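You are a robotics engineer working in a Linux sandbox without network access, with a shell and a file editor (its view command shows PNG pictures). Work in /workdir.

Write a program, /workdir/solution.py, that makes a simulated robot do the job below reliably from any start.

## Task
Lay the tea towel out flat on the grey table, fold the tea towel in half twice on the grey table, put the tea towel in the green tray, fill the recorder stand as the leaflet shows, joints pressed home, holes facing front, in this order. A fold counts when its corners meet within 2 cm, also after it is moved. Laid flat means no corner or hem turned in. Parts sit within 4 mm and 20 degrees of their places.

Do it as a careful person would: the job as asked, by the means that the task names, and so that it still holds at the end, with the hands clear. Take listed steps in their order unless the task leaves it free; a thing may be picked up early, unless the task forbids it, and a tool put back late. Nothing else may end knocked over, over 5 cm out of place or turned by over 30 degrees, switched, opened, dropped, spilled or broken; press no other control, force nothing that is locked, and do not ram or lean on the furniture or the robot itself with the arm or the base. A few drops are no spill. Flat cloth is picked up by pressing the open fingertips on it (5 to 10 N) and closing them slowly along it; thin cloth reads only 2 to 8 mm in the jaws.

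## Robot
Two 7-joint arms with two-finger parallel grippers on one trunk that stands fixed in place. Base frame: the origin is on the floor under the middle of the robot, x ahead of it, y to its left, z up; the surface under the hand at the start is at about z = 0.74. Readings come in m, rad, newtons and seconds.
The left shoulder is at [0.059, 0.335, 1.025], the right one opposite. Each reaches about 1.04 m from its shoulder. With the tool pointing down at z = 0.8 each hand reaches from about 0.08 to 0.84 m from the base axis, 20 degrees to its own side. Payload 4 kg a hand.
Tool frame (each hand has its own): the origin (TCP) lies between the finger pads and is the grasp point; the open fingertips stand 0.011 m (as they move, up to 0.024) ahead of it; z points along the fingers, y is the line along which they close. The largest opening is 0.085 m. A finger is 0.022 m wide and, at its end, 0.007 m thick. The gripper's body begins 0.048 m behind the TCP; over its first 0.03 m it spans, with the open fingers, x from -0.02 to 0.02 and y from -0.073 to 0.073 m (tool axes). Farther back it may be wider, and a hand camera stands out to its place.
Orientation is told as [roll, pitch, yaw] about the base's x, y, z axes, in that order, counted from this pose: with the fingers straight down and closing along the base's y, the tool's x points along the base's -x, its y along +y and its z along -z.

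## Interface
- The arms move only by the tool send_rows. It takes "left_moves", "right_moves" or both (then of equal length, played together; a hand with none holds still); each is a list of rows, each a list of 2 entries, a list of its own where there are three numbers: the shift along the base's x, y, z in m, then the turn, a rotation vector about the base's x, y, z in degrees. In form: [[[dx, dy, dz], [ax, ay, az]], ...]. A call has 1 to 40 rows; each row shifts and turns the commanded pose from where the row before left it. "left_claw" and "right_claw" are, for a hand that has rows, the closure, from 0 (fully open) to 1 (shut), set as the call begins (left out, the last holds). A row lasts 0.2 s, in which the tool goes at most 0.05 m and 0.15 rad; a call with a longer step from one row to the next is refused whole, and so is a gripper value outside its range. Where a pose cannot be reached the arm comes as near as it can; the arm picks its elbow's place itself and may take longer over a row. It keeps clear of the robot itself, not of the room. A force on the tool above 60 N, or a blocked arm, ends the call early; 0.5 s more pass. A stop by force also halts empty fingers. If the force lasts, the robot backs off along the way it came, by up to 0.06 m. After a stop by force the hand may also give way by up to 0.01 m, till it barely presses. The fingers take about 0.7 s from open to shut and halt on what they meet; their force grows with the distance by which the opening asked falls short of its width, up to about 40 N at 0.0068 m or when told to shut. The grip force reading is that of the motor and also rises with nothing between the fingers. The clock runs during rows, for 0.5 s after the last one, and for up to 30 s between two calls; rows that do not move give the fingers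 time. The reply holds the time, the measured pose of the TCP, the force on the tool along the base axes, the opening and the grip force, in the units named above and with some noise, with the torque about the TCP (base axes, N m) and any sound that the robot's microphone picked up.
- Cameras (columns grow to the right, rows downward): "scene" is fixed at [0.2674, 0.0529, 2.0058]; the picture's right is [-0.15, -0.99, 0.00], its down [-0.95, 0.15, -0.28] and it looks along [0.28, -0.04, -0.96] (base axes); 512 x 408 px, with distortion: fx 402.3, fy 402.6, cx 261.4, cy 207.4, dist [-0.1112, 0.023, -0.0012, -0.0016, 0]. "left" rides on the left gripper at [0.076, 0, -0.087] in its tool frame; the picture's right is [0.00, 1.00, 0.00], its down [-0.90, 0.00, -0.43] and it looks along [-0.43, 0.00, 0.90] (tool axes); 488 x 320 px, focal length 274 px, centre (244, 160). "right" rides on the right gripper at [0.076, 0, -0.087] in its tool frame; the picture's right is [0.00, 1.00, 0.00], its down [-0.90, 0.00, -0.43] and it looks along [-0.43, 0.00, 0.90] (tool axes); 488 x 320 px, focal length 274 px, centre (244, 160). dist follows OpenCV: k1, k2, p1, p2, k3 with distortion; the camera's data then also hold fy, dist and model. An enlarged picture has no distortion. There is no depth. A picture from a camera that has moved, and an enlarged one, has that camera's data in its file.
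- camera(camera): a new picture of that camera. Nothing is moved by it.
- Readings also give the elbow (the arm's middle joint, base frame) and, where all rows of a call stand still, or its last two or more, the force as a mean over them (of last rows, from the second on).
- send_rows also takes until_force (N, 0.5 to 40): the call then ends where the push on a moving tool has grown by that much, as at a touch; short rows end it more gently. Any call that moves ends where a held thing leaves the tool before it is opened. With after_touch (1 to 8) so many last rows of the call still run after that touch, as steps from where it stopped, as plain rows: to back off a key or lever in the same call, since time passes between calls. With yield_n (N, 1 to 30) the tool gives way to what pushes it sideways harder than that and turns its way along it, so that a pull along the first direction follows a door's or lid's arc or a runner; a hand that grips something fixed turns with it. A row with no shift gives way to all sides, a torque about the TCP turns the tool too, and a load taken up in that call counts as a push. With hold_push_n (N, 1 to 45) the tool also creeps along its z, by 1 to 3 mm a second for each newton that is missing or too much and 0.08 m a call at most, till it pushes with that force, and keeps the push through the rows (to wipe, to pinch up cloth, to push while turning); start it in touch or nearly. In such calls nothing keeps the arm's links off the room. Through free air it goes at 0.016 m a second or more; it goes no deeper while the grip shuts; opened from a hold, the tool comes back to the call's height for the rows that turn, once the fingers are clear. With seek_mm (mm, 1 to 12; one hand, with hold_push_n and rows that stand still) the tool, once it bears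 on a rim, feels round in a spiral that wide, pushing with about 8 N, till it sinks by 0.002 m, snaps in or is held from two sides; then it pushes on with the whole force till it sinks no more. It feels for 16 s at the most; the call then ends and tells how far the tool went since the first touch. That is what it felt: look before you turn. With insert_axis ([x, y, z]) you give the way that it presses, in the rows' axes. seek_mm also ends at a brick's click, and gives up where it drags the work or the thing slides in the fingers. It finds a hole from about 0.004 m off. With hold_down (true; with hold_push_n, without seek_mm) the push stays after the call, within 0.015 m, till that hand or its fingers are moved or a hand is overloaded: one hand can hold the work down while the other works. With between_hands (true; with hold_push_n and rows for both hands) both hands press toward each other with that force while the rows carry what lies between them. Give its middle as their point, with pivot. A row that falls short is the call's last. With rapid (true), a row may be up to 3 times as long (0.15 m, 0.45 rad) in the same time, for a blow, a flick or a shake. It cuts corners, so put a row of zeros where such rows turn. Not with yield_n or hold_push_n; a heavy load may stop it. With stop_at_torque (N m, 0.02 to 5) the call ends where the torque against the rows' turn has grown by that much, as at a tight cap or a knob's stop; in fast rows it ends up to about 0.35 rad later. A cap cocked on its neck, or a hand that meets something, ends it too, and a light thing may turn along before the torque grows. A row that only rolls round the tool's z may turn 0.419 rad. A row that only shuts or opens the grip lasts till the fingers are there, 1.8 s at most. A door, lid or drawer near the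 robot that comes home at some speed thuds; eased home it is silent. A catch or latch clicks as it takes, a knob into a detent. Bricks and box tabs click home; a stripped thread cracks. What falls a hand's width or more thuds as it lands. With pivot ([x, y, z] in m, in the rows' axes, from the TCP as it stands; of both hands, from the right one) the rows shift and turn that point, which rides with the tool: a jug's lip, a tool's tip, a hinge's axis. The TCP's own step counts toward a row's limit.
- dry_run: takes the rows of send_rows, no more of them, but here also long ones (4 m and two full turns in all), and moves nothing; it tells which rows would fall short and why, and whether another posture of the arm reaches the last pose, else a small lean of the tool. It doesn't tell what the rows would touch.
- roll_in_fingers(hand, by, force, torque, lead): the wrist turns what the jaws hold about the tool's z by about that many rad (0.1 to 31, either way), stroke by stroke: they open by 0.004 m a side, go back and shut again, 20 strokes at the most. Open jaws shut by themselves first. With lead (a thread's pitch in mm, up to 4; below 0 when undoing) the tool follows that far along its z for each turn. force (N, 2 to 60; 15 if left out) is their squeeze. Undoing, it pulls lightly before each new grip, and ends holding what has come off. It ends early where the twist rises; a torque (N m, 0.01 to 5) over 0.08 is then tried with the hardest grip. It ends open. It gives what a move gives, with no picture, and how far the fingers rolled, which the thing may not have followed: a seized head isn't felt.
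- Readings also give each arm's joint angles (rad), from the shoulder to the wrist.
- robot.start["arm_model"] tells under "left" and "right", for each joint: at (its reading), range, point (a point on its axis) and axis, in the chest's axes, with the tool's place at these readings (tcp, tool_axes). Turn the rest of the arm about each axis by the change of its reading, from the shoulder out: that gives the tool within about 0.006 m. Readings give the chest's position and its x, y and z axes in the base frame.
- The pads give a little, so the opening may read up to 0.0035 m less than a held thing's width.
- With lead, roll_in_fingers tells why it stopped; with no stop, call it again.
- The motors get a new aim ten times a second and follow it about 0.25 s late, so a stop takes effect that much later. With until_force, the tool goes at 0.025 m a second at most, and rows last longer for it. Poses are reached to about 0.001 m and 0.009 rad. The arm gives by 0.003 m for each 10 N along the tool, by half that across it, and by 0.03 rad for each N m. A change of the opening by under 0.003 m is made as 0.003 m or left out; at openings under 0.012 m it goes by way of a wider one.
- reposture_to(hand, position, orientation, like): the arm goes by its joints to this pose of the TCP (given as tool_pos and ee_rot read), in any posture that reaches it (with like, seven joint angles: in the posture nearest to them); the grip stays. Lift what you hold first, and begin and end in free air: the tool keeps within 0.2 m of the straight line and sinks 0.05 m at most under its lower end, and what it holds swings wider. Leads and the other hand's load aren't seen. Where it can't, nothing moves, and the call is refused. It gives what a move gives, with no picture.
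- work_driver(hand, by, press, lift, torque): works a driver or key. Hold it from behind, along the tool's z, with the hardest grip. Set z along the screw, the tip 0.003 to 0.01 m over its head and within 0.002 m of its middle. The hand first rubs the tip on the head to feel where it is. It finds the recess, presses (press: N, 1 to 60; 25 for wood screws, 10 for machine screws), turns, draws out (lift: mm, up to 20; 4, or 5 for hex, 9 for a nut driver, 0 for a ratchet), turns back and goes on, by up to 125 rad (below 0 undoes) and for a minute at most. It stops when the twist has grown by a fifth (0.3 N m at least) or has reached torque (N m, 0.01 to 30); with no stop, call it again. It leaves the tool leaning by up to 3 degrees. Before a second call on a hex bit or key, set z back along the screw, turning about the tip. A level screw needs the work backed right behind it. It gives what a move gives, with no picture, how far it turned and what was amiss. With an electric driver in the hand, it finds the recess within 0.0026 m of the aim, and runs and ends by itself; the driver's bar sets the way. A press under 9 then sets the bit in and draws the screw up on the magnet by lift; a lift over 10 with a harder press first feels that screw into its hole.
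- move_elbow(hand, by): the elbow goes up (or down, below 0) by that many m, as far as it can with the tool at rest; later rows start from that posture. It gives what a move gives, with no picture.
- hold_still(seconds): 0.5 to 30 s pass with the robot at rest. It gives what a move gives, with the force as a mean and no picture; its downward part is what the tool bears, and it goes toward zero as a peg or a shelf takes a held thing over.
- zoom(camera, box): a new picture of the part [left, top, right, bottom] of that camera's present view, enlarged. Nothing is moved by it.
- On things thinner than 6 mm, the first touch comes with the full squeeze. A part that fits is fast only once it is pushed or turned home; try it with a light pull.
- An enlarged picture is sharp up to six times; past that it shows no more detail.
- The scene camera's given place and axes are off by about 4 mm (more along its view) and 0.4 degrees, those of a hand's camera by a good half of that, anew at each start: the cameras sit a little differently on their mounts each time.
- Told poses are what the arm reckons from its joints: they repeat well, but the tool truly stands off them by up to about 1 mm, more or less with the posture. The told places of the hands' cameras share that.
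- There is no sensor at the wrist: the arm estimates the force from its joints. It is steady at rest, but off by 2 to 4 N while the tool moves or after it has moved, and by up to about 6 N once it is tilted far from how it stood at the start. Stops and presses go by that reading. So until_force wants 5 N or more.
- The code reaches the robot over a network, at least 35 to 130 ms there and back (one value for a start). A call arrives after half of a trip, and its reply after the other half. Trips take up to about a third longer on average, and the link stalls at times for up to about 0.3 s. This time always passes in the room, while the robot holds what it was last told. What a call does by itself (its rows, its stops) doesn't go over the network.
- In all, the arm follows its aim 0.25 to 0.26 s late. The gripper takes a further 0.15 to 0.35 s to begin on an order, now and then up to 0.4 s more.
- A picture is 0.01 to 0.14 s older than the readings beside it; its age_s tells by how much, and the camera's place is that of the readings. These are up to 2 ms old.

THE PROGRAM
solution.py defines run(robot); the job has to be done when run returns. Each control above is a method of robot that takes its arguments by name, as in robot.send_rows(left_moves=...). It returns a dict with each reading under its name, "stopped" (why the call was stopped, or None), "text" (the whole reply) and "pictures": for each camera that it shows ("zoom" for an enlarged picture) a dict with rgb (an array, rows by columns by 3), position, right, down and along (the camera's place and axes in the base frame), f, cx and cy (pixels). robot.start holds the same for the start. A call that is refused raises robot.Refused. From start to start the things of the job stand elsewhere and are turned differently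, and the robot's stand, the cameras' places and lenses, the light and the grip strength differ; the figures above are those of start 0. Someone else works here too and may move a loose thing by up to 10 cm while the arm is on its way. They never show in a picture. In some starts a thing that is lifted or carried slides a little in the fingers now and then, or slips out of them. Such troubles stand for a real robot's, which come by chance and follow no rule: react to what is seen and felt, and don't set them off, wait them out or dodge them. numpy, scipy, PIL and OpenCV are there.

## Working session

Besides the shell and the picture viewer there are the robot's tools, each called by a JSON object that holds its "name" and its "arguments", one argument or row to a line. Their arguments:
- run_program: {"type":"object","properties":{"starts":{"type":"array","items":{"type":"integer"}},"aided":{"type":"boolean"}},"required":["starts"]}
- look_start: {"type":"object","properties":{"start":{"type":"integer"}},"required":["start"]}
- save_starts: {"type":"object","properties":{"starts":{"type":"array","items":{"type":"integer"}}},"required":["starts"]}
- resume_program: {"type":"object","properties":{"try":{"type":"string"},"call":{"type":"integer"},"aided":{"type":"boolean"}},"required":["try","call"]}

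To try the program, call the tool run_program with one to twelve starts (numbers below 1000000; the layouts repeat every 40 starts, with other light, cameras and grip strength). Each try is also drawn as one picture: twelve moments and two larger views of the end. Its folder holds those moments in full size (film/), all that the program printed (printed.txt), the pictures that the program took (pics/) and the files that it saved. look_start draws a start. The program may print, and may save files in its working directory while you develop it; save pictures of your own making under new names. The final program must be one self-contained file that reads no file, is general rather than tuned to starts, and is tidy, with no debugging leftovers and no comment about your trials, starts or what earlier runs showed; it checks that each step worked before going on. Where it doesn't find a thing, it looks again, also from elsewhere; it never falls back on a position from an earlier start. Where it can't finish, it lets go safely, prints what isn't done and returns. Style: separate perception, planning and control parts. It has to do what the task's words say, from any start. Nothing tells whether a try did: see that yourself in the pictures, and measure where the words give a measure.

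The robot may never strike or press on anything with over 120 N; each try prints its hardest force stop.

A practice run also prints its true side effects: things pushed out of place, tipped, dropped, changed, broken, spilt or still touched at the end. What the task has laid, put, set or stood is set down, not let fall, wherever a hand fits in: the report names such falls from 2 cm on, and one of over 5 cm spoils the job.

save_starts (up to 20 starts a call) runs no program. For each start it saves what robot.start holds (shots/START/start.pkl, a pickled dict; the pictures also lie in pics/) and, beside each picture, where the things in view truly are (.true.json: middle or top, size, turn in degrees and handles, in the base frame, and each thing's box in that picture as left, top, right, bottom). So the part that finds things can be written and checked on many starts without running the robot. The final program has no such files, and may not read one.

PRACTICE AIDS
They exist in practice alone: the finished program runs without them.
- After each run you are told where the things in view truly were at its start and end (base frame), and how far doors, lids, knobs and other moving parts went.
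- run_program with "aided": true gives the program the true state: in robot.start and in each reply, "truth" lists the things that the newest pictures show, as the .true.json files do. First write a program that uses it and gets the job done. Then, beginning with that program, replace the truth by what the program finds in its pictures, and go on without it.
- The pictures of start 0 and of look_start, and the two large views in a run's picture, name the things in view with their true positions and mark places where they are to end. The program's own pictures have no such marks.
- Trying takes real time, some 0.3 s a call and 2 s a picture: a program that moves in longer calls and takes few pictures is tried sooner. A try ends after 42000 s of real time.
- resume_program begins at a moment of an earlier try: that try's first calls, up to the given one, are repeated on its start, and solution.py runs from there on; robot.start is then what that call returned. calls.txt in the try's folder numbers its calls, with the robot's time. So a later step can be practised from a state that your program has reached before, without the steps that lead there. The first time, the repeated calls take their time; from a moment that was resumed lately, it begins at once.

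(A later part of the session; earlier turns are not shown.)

View /workdir/view/a.png

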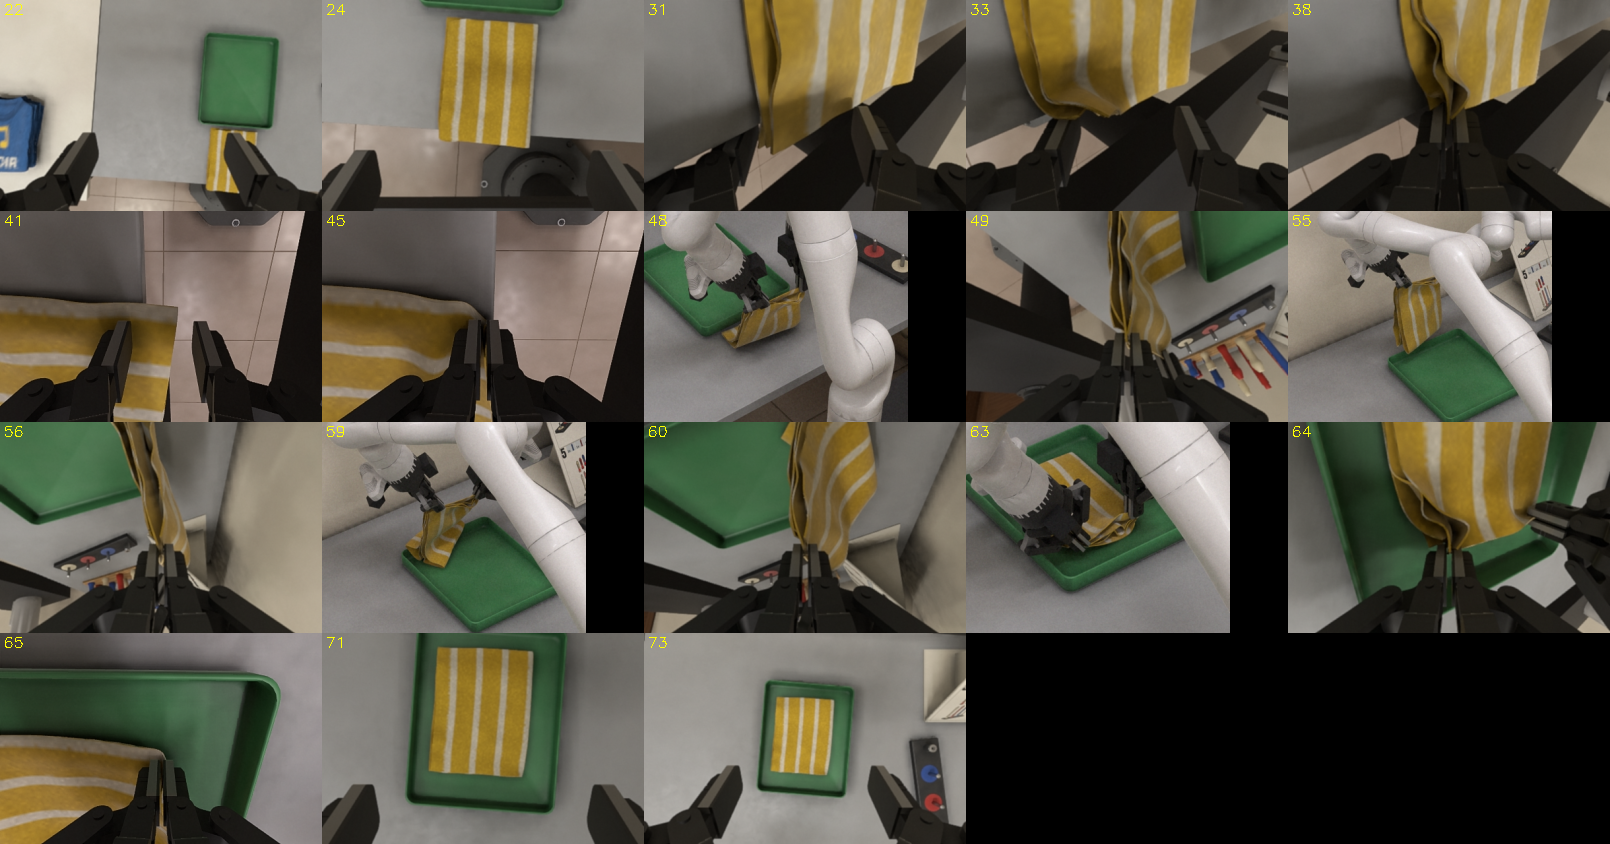

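```bash
cd /workdir
cp -r src dev/src_ctx11a; cat src/90_recorder.py src/55_scene.py; cat dev/x1.py dev/build.py
```

```text
PECKS = [np.zeros(2)] + [reach * heading(angle) for reach, count in ((0.0015, 6), (0.003, 12))
                         for angle in np.arange(count) * 360 / count]
BELOW = {'middle': 'foot', 'head': 'middle'}
FIRST_PUSH = {'rod': 6, 'foot': 40, 'middle': 16, 'head': 16}
SEEN = 0.3


class RecorderJob(Worker):
    """Fills the stand with the right hand, in the leaflet's order; the left hand only looks on."""

    def __init__(self, arms, scene):
        super().__init__(arms, scene)
        self.hold = None

    @property
    def pose(self):
        return self.arms.pose('right')

    @property
    def held(self):
        part, pose = self.hold
        return carried(part, pose, self.pose)

    def run(self):
        """Returns what is left undone."""
        self.survey_board()
        undone = {}
        for key in LEAFLET_ORDER:
            try:
                if self.hold:
                    raise Trouble('the hand is not free')
                if (BELOW.get(key[0]), key[1]) in undone:
                    raise Trouble('the joint below it is missing')
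                self.fit(key)
            except Trouble as trouble:
                undone[key] = f'the {key[1]} {key[0]} is not in the stand ({trouble})'
        return list(undone.values())

    def views_round(self, place, distance):
        pictures = (self.look('right', at_height(place, TABLE_Z + 0.06), yaw, 30, distance) for yaw in (325, 250, 110, 35))
        return [picture for picture in pictures if picture]

    def survey_board(self):
        """Finds the board anew, and all loose parts on and about it."""
        pictures = self.views_round(self.scene.board.origin, 0.38)
        self.arms.tune('right', pictures)
        pictures = [self.arms.tuned('right', picture.data) for picture in pictures]
        self.scene.board = find_board(pictures, self.scene.table) or self.scene.board
        grid = Grid(self.scene.board, (0.56, 0.44), 0.003)
        self.scene.loose = {key: part for key, part in self.scene.loose.items()
                            if box_distance(*grid.frame.local(part.middle), (0.4, 0.3)) > 0}
        for key in sorted(LEAFLET_ORDER, key=lambda key: -PROFILES[key[0]][0, -1]):
            if key not in self.scene.fitted and key not in self.scene.loose:
                self.note(key, self.scene.search(pictures, key, grid))

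    def note(self, key, part):
        self.scene.loose.pop(key, None)
        if part:
            self.scene.loose[key] = part

    def seek(self, key):
        """Looks for a part that is not where it was last seen: about the board, then all over the table."""
        self.survey_board()
        for place in (self.scene.stand.origin, self.scene.table.world([-0.08, 0.12])):
            if key not in self.scene.loose:
                self.note(key, self.scene.search(self.views_round(place, 0.42), key, Grid(Frame(place, 0), (0.6, 0.7), 0.003)))
        if key not in self.scene.loose:
            raise Trouble('it was not found')

    def look_on(self, *view):
        """The left hand's picture, in a list that is empty if there is no place to look from."""
        picture = None
        with contextlib.suppress(Trouble):
            picture = self.look('left', *view)
        self.travel('left', REST['left'])
        return [picture] if picture else []

    def from_aside(self, part):
        return self.look_on(part.middle, self.scene.stand.angle + 280, 55, 0.36, part.length + 0.05)

    def find_stand_again(self):
        pictures = self.look_on(at_height(self.scene.stand.origin, STAND_TOP_Z), 280, 40, 0.5) + [self.arms.picture('right')]
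        self.scene.stand = find_stand(pictures, self.scene.table) or self.scene.stand

    def fit(self, key):
        """Brings one part onto its seat, by way of new grips if it lies or faces the wrong way."""
        last = Trouble('no grip on it suits its seat')
        for _ in range(7):
            try:
                log('FIT', key)  # DBG
                part = self.inspect(key)
                transfer = plan_next_move(self.scene, part, self.pose.yaw)
                if transfer is None:
                    part = self.inspect(self.neighbour(part))
                    transfer = plan_next_move(self.scene, part, self.pose.yaw, to_seat=False)
                log('plan', transfer)  # DBG
                if transfer is None:
                    raise Trouble('there is no room to take it')
                self.take(part, transfer)
                if transfer.seats:
                    return self.seat(transfer)
                self.set_down(transfer)
            except Trouble as trouble:
                log('TROUBLE', trouble)  # DBG
                last = trouble
                self.recover()
        raise last

    def neighbour(self, part):
        """The loose part that most hems this one in."""
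        apart = {key: part.distance(other.base[None])[0] for key, other in self.scene.loose.items() if other is not part}
        if min(apart.values(), default=1) > 0.15:
            raise Trouble('there is no room to take it')
        return min(apart, key=apart.get)

    def recover(self):
        """Backs off and sets down what the hand still holds."""
        raised = eased('right', self.pose.shifted(0.06 * UP), most=10)
        if raised and raised.p[2] < 1.15:
            self.arms.move({'right': raised})
        if self.hold and self.arms.gap('right') > 0.004:
            spots = free_spots(self.scene, self.held, lying=self.held.axis[2] < 0.5)
            transfer = plan_putting(self.scene, self.held, self.pose, spots)
            if transfer is None:
                raise Trouble('there is no room to set it down')
            self.set_down(transfer)
        elif self.hold:
            self.note((self.held.kind, self.held.colour), None)
        self.hold = None

    def inspect(self, key):
        """Looks closely at a loose part, from one side after another till its holes show."""
        if key not in self.scene.loose:
            self.seek(key)
        part, pictures = self.scene.loose[key], []
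        first = bearing(part.axis) + 60 if not part.upright else self.scene.board.angle if part.front is None else bearing(-part.front)
        yaws = [first + turn for turn in (0, 120, 240, 180, 60, 300)]
        while yaws:
            picture = self.look('right', part.at(0.55 * part.length), yaws.pop(0), 40, 0.2 + part.length / 2,
                                part.length + 0.02, self.scene.parts(key))
            if picture is None:
                continue
            pictures.append(picture)
            part = refitted(pictures, part, 0.002, *((0.0002, 1 if part.kind == 'rod' else 0.1) if part.upright else (0.001, 2)))
            log('inspect', part, agreement([picture], [part], 'base'), self.true(key))  # DBG
            if agreement(pictures, [part], 'base') < SEEN:
                if len(pictures) == 1:
                    continue
                self.note(key, None)
                raise Trouble('it is not where it was seen')
            if part.kind == 'rod' or not part.upright:
                yaws = yaws if len(pictures) == 1 else []
                continue
            front = hole_direction(picture, part)
            if front is not None:
                settled = part.front is not None or abs(wrap(bearing(front) - bearing(picture.position - part.base))) < 50
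                part, yaws = replace(part, front=front), [] if settled else [bearing(-front)]
        self.note(key, part)
        return part

    def take(self, part, transfer):
        """Checks from just above that the part is still there, grips it and lifts it off its peg."""
        key = part.kind, part.colour
        self.travel('right', transfer.take.shifted(0.075 * UP), hand_balls(transfer.opening), key, opening=transfer.opening)
        picture = self.arms.close_up('right', part.middle, 0.14)
        fit = agreement([picture], [refitted([picture], part, 0.001, 0.0002, 0.1)], 'base')
        log('hover', fit, refitted([picture], part, 0.001, 0.0002, 0.1), self.true(key))  # DBG
        if fit < SEEN / 2:
            self.note(key, None)
            raise Trouble('it has been moved')
        if self.arms.move({'right': transfer.take}, step=0.015) or not self.arms.arrived({'right': transfer.take}):
            raise Trouble('the fingers met something')
        self.arms.stay(['right'], opening=0)
        axis = unit(part.axis - (part.axis @ self.pose.axes[:, 1]) * self.pose.axes[:, 1])
        grip = part.at((self.pose.p - part.base) @ part.axis)
        centred = part.moved(-self.pose.local(grip)[1] * self.pose.axes[:, 1],
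                             Rotation.align_vectors([axis], [part.axis])[0].as_matrix(), grip)
        self.hold = centred, self.pose
        self.check_hold()
        self.arms.go({'right': self.pose.shifted(0.045 * UP)}, step=0.012)
        self.check_hold()

    def check_hold(self):
        if self.arms.gap('right') < 0.004:
            raise Trouble('it is not in the fingers')

    def carry(self, transfer):
        self.travel('right', hover_pose(transfer), loaded_balls(self.pose, self.held), (self.held.kind, self.held.colour))
        self.check_hold()

    def look_at_held(self, seat):
        """Sees how the part sits in the fingers; returns the hand's own pictures."""
        aside = self.from_aside(self.held)
        pictures = [self.arms.picture('right'), self.arms.close_up('right', (self.held.base + seat.base) / 2, 0.11)]
        self.check_hold()
        end_on = length(np.cross(pictures[0].position - self.held.base, self.held.axis)) < 0.035
        if aside or not end_on:
            part, fit = refitted_in_hand(aside if end_on else pictures, aside, self.held, self.pose.p, self.pose.axes)
            log('in hand', self.pose.local(part.base) - self.pose.local(self.held.base), fit, len(aside), part, self.true((part.kind, part.colour)))  # DBG
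            if fit > SEEN:
                self.hold = part, self.pose
        return pictures

    def poise(self, target, above):
        """Holds the part in line with the target, a little above it."""
        goal = target.moved(above * UP)
        pose = bringing(self.pose, self.held, goal, self.pose.yaw)
        self.arms.go({'right': pose.shifted(0.004 * UP)}, {'right': pose}, step=0.015)
        for _ in range(3):
            miss = (goal.base - self.held.base)[:2]
            if length(miss) > 0.0005:
                self.arms.move({'right': self.pose.shifted(miss)})

    def push_down(self, by, force, step=0.003):
        """Lowers the hand by so much at most; returns whether it met that force."""
        return bool(self.arms.move({'right': self.pose.shifted(-by * UP)}, step=step, until_force=force))

    def release(self, opening):
        self.arms.stay(['right'], opening=opening)
        self.hold = None
        self.arms.go({'right': self.pose.shifted(0.04 * UP)}, {'right': eased('right', self.pose.shifted(0.075 * UP))}, step=0.02)

    def set_down(self, transfer):
        """Stands or lays the held part on the table."""
        self.carry(transfer)
        target = replace(transfer.target, front=None)
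        self.poise(target, 0.012)
        self.push_down(0.03, 6, 0.002)
        self.note((target.kind, target.colour), replace(target, base=at_height(self.held.base, target.base[2]), front=self.held.front))
        self.arms.stay(['right'], opening=transfer.opening + 0.01)
        self.arms.move({'right': self.pose.backed(0.04)}, step=0.02)
        self.release(transfer.opening + 0.01)

    def bring_to_stand(self, transfer):
        """Carries the part above its seat, and after the stand if that has been moved; returns the seat."""
        key = self.held.kind, self.held.colour
        for _ in range(3):
            self.carry(transfer)
            pictures = self.look_at_held(transfer.target)
            stand, fit = refitted_stand(pictures, self.scene.stand)
            log('stand', stand, fit, self.arms.truth.get('recorder stand', {}).get('centre'))  # DBG
            if fit > SEEN:
                self.scene.stand = stand
                seat = self.scene.seat(*key)
                return replace(seat, base=socket_place(pictures[-1], seat.base)) if seat.kind == 'rod' else seat
            self.find_stand_again()
            transfer = plan_putting(self.scene, self.held, self.pose, [self.scene.seat(*key)])
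            if transfer is None:
                break
        raise Trouble('the stand has been moved')

    def seat(self, transfer):
        """Sets the held part on its seat, presses it home and checks that it is there."""
        seat = self.bring_to_stand(transfer)
        rod, depth = seat.kind == 'rod', FIT_DEPTH[seat.kind]
        short = lambda: self.held.base[2] - seat.base[2]
        self.arms.heard = ''
        for peck in PECKS:
            self.poise(seat.moved(at_height(peck, 0.0)), depth + 0.004)
            met = self.push_down(short() + 0.016, FIRST_PUSH[seat.kind])
            self.check_hold()
            log('short', short())  # DBG
            if not met and self.arms.force('right')[2] < 8:
                raise Trouble('its seat was not felt')
            if short() < depth - (0.008 if rod else 0.003):
                break
        else:
            raise Trouble('it did not go in')
        if seat.kind in BELOW and 'snap' not in self.arms.heard:
            self.push_down(short() + 0.018, 40, 0.002)
            log('short', short())  # DBG
        self.release(transfer.opening)
        self.note((seat.kind, seat.colour), None)
        if self.height_over(seat) > 0.004 or (seat.kind in BELOW and 'snap' not in self.arms.heard):
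            self.press_home(seat)
        self.scene.fitted.append((seat.kind, seat.colour))

    def height_over(self, seat):
        """How far above its seat a part stands that has just been let go."""
        pictures = [self.arms.close_up('right', seat.middle, 0.14), *self.from_aside(seat)]
        found = refitted_on_seat(pictures, seat, FIT_DEPTH[seat.kind])
        marks = [agreement(own, [found], 'base') for own in (pictures, pictures[:1], pictures[-1:])]
        log('seated', found, found.base[2] - seat.base[2], np.array(marks), self.true((seat.kind, seat.colour)))  # DBG
        if max(marks) < SEEN * (1.7 if seat.kind == 'rod' else 1):
            raise Trouble('it is not on its seat')
        return found.base[2] - seat.base[2]

    def press_home(self, seat):
        """Presses on the part's top with the shut fingertips, harder than the grip could."""
        log('PRESS')  # DBG
        self.arms.go({'right': Pose(seat.top + (TIP_AHEAD + FIT_DEPTH[seat.kind] + 0.01) * UP, self.pose.yaw, self.pose.lean)
                      .shifted(-TIP_AHEAD * self.pose.axes[:2, 2])})
        self.arms.stay(['right'], opening=0)
        self.push_down(FIT_DEPTH[seat.kind] + 0.04, 6 if seat.kind == 'rod' else 40, 0.0025)
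        self.release(WIDEST)

    def true(self, key):  # DBG
        t = self.arms.truth.get('cleaning rod' if key[0] == 'rod' else f'{key[1]} {key[0]} joint')  # DBG
        return t and ('T', t['centre'], t['tilt'], wrap(t['yaw'] - 90))  # DBG

SEAT_Z = {'rod': STAND_TOP_Z, 'foot': STAND_TOP_Z, 'middle': STAND_TOP_Z + 0.046, 'head': STAND_TOP_Z + 0.202}
LEAFLET_ORDER = [('rod', 'orange')] + [(kind, colour) for kind in ('foot', 'middle', 'head') for colour in COLOURS]


@dataclass(eq=False)
class Scene:
    """What is known of the things on the table."""
    table: Frame
    tray: Frame
    leaflet: Frame
    stand: Frame
    board: Frame
    loose: dict = field(default_factory=dict)
    fitted: list = field(default_factory=list)
    heap: Block = None

    def seat(self, kind, colour):
        """The part as it sits in the stand."""
        return Part(kind, colour, at_height(self.stand.world([SEAT_X[colour], 0]), SEAT_Z[kind]),
                    front=None if kind == 'rod' else at_height(-heading(self.stand.angle), 0.0))

    def support(self, place):
        """The height of the table, or of the board or stand that lies on it there."""
        for frame, size, top in ((self.board, BOARD_SIZE, BOARD_TOP_Z), (self.stand, STAND_SIZE, STAND_TOP_Z)):
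            if box_distance(*frame.local(place), size) < 0.008:
                return top
        return TABLE_Z

    def parts(self, but=None):
        known = {**self.loose, **{key: self.seat(*key) for key in self.fitted}}
        return [part for key, part in known.items() if key != but]

    def search(self, pictures, key, grid):
        """Looks for a loose part in the pictures, away from the things that could be taken for it."""
        places = grid.points.reshape(-1, 2)
        allowed = (box_distance(*self.leaflet.local(places).T, LEAFLET_SIZE) > -0.02) \
            & (box_distance(*self.table.local(places).T, TABLE_SIZE) < 0)
        for other in self.parts(key) + stand_discs(self.stand):
            if other.colour == key[1]:
                allowed &= other.distance(at_height(places, other.middle[2])) > 0.008
        return find_part(pictures, *key, grid, allowed.reshape(grid.shape), self.support)

    def obstacles(self, but=None):
        """All that a hand has to keep clear of, save the table top and the thing named."""
        things = room_blocks(self.table) + self.parts(but) + [
            Tent(self.leaflet, LEAFLET_SIZE, TABLE_Z + LEAFLET_HEIGHT), Block(self.stand, STAND_SIZE, STAND_TOP_Z),
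            Block(self.board, BOARD_SIZE, BOARD_TOP_Z if self.loose or self.fitted else BOARD_TOP_Z + 0.21)]
        things += [Part('peg', 'black', at_height(self.stand.world([x, 0]), STAND_TOP_Z + 0.006)) for x in SEAT_X.values()]
        things += [Part('peg', 'wood', at_height(self.board.world([x, y]), BOARD_TOP_Z))
                   for x in np.arange(-2, 3) * 0.064 for y in (-0.034, 0.034)]
        things += [Block(self.tray, TRAY_SIZE, TRAY_RIM_Z)] if but != 'tray' else []
        return things + ([self.heap] if self.heap and but != 'towel' else [])



def run(robot):
    try:
        arms=Arms(robot); scene,pics=survey(arms)
        tw=Towel(pics,scene.table.world([-.05,0]),.755,.002)
        job=RecorderJob(arms,scene); job.travel('right',REST['right'])
        g=eased('left',Pose(at_height(tw.centre,.77),180)); job.travel('left',g.at_z(.88),opening=.07); arms.move({'left':g},until_force=8); arms.stay(['left'],opening=0)
        t=eased('left',Pose(at_height(scene.tray.origin,.8),180))
        arms.go({'left':eased('left',g.at_z(1.05))},{'left':eased('left',t.at_z(1.05))},{'left':t.at_z(.83)},step=.03); arms.stay(['left'],opening=WIDEST)
        job.travel('left',REST['left'])
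        log('RESULT',job.run())
    except Exception:
        import traceback; log(traceback.format_exc())
    finally: pickle.dump(KEEP,open('views.pkl','wb'))
import glob,sys
t=''.join(open(f).read() for f in sorted(glob.glob('/workdir/src/*.py')))
open('/workdir/dev/sol.py','w').write(t)
if 'final' in sys.argv: t=''.join(l for l in t.splitlines(True) if not l.rstrip().endswith('# DBG'))
if 'final' in sys.argv or 'dev' in sys.argv:
    if 'dev' in sys.argv and len(sys.argv)>2: t+=open(sys.argv[2]).read()
    open('/workdir/solution.py','w').write(t.rstrip()+'\n')
```

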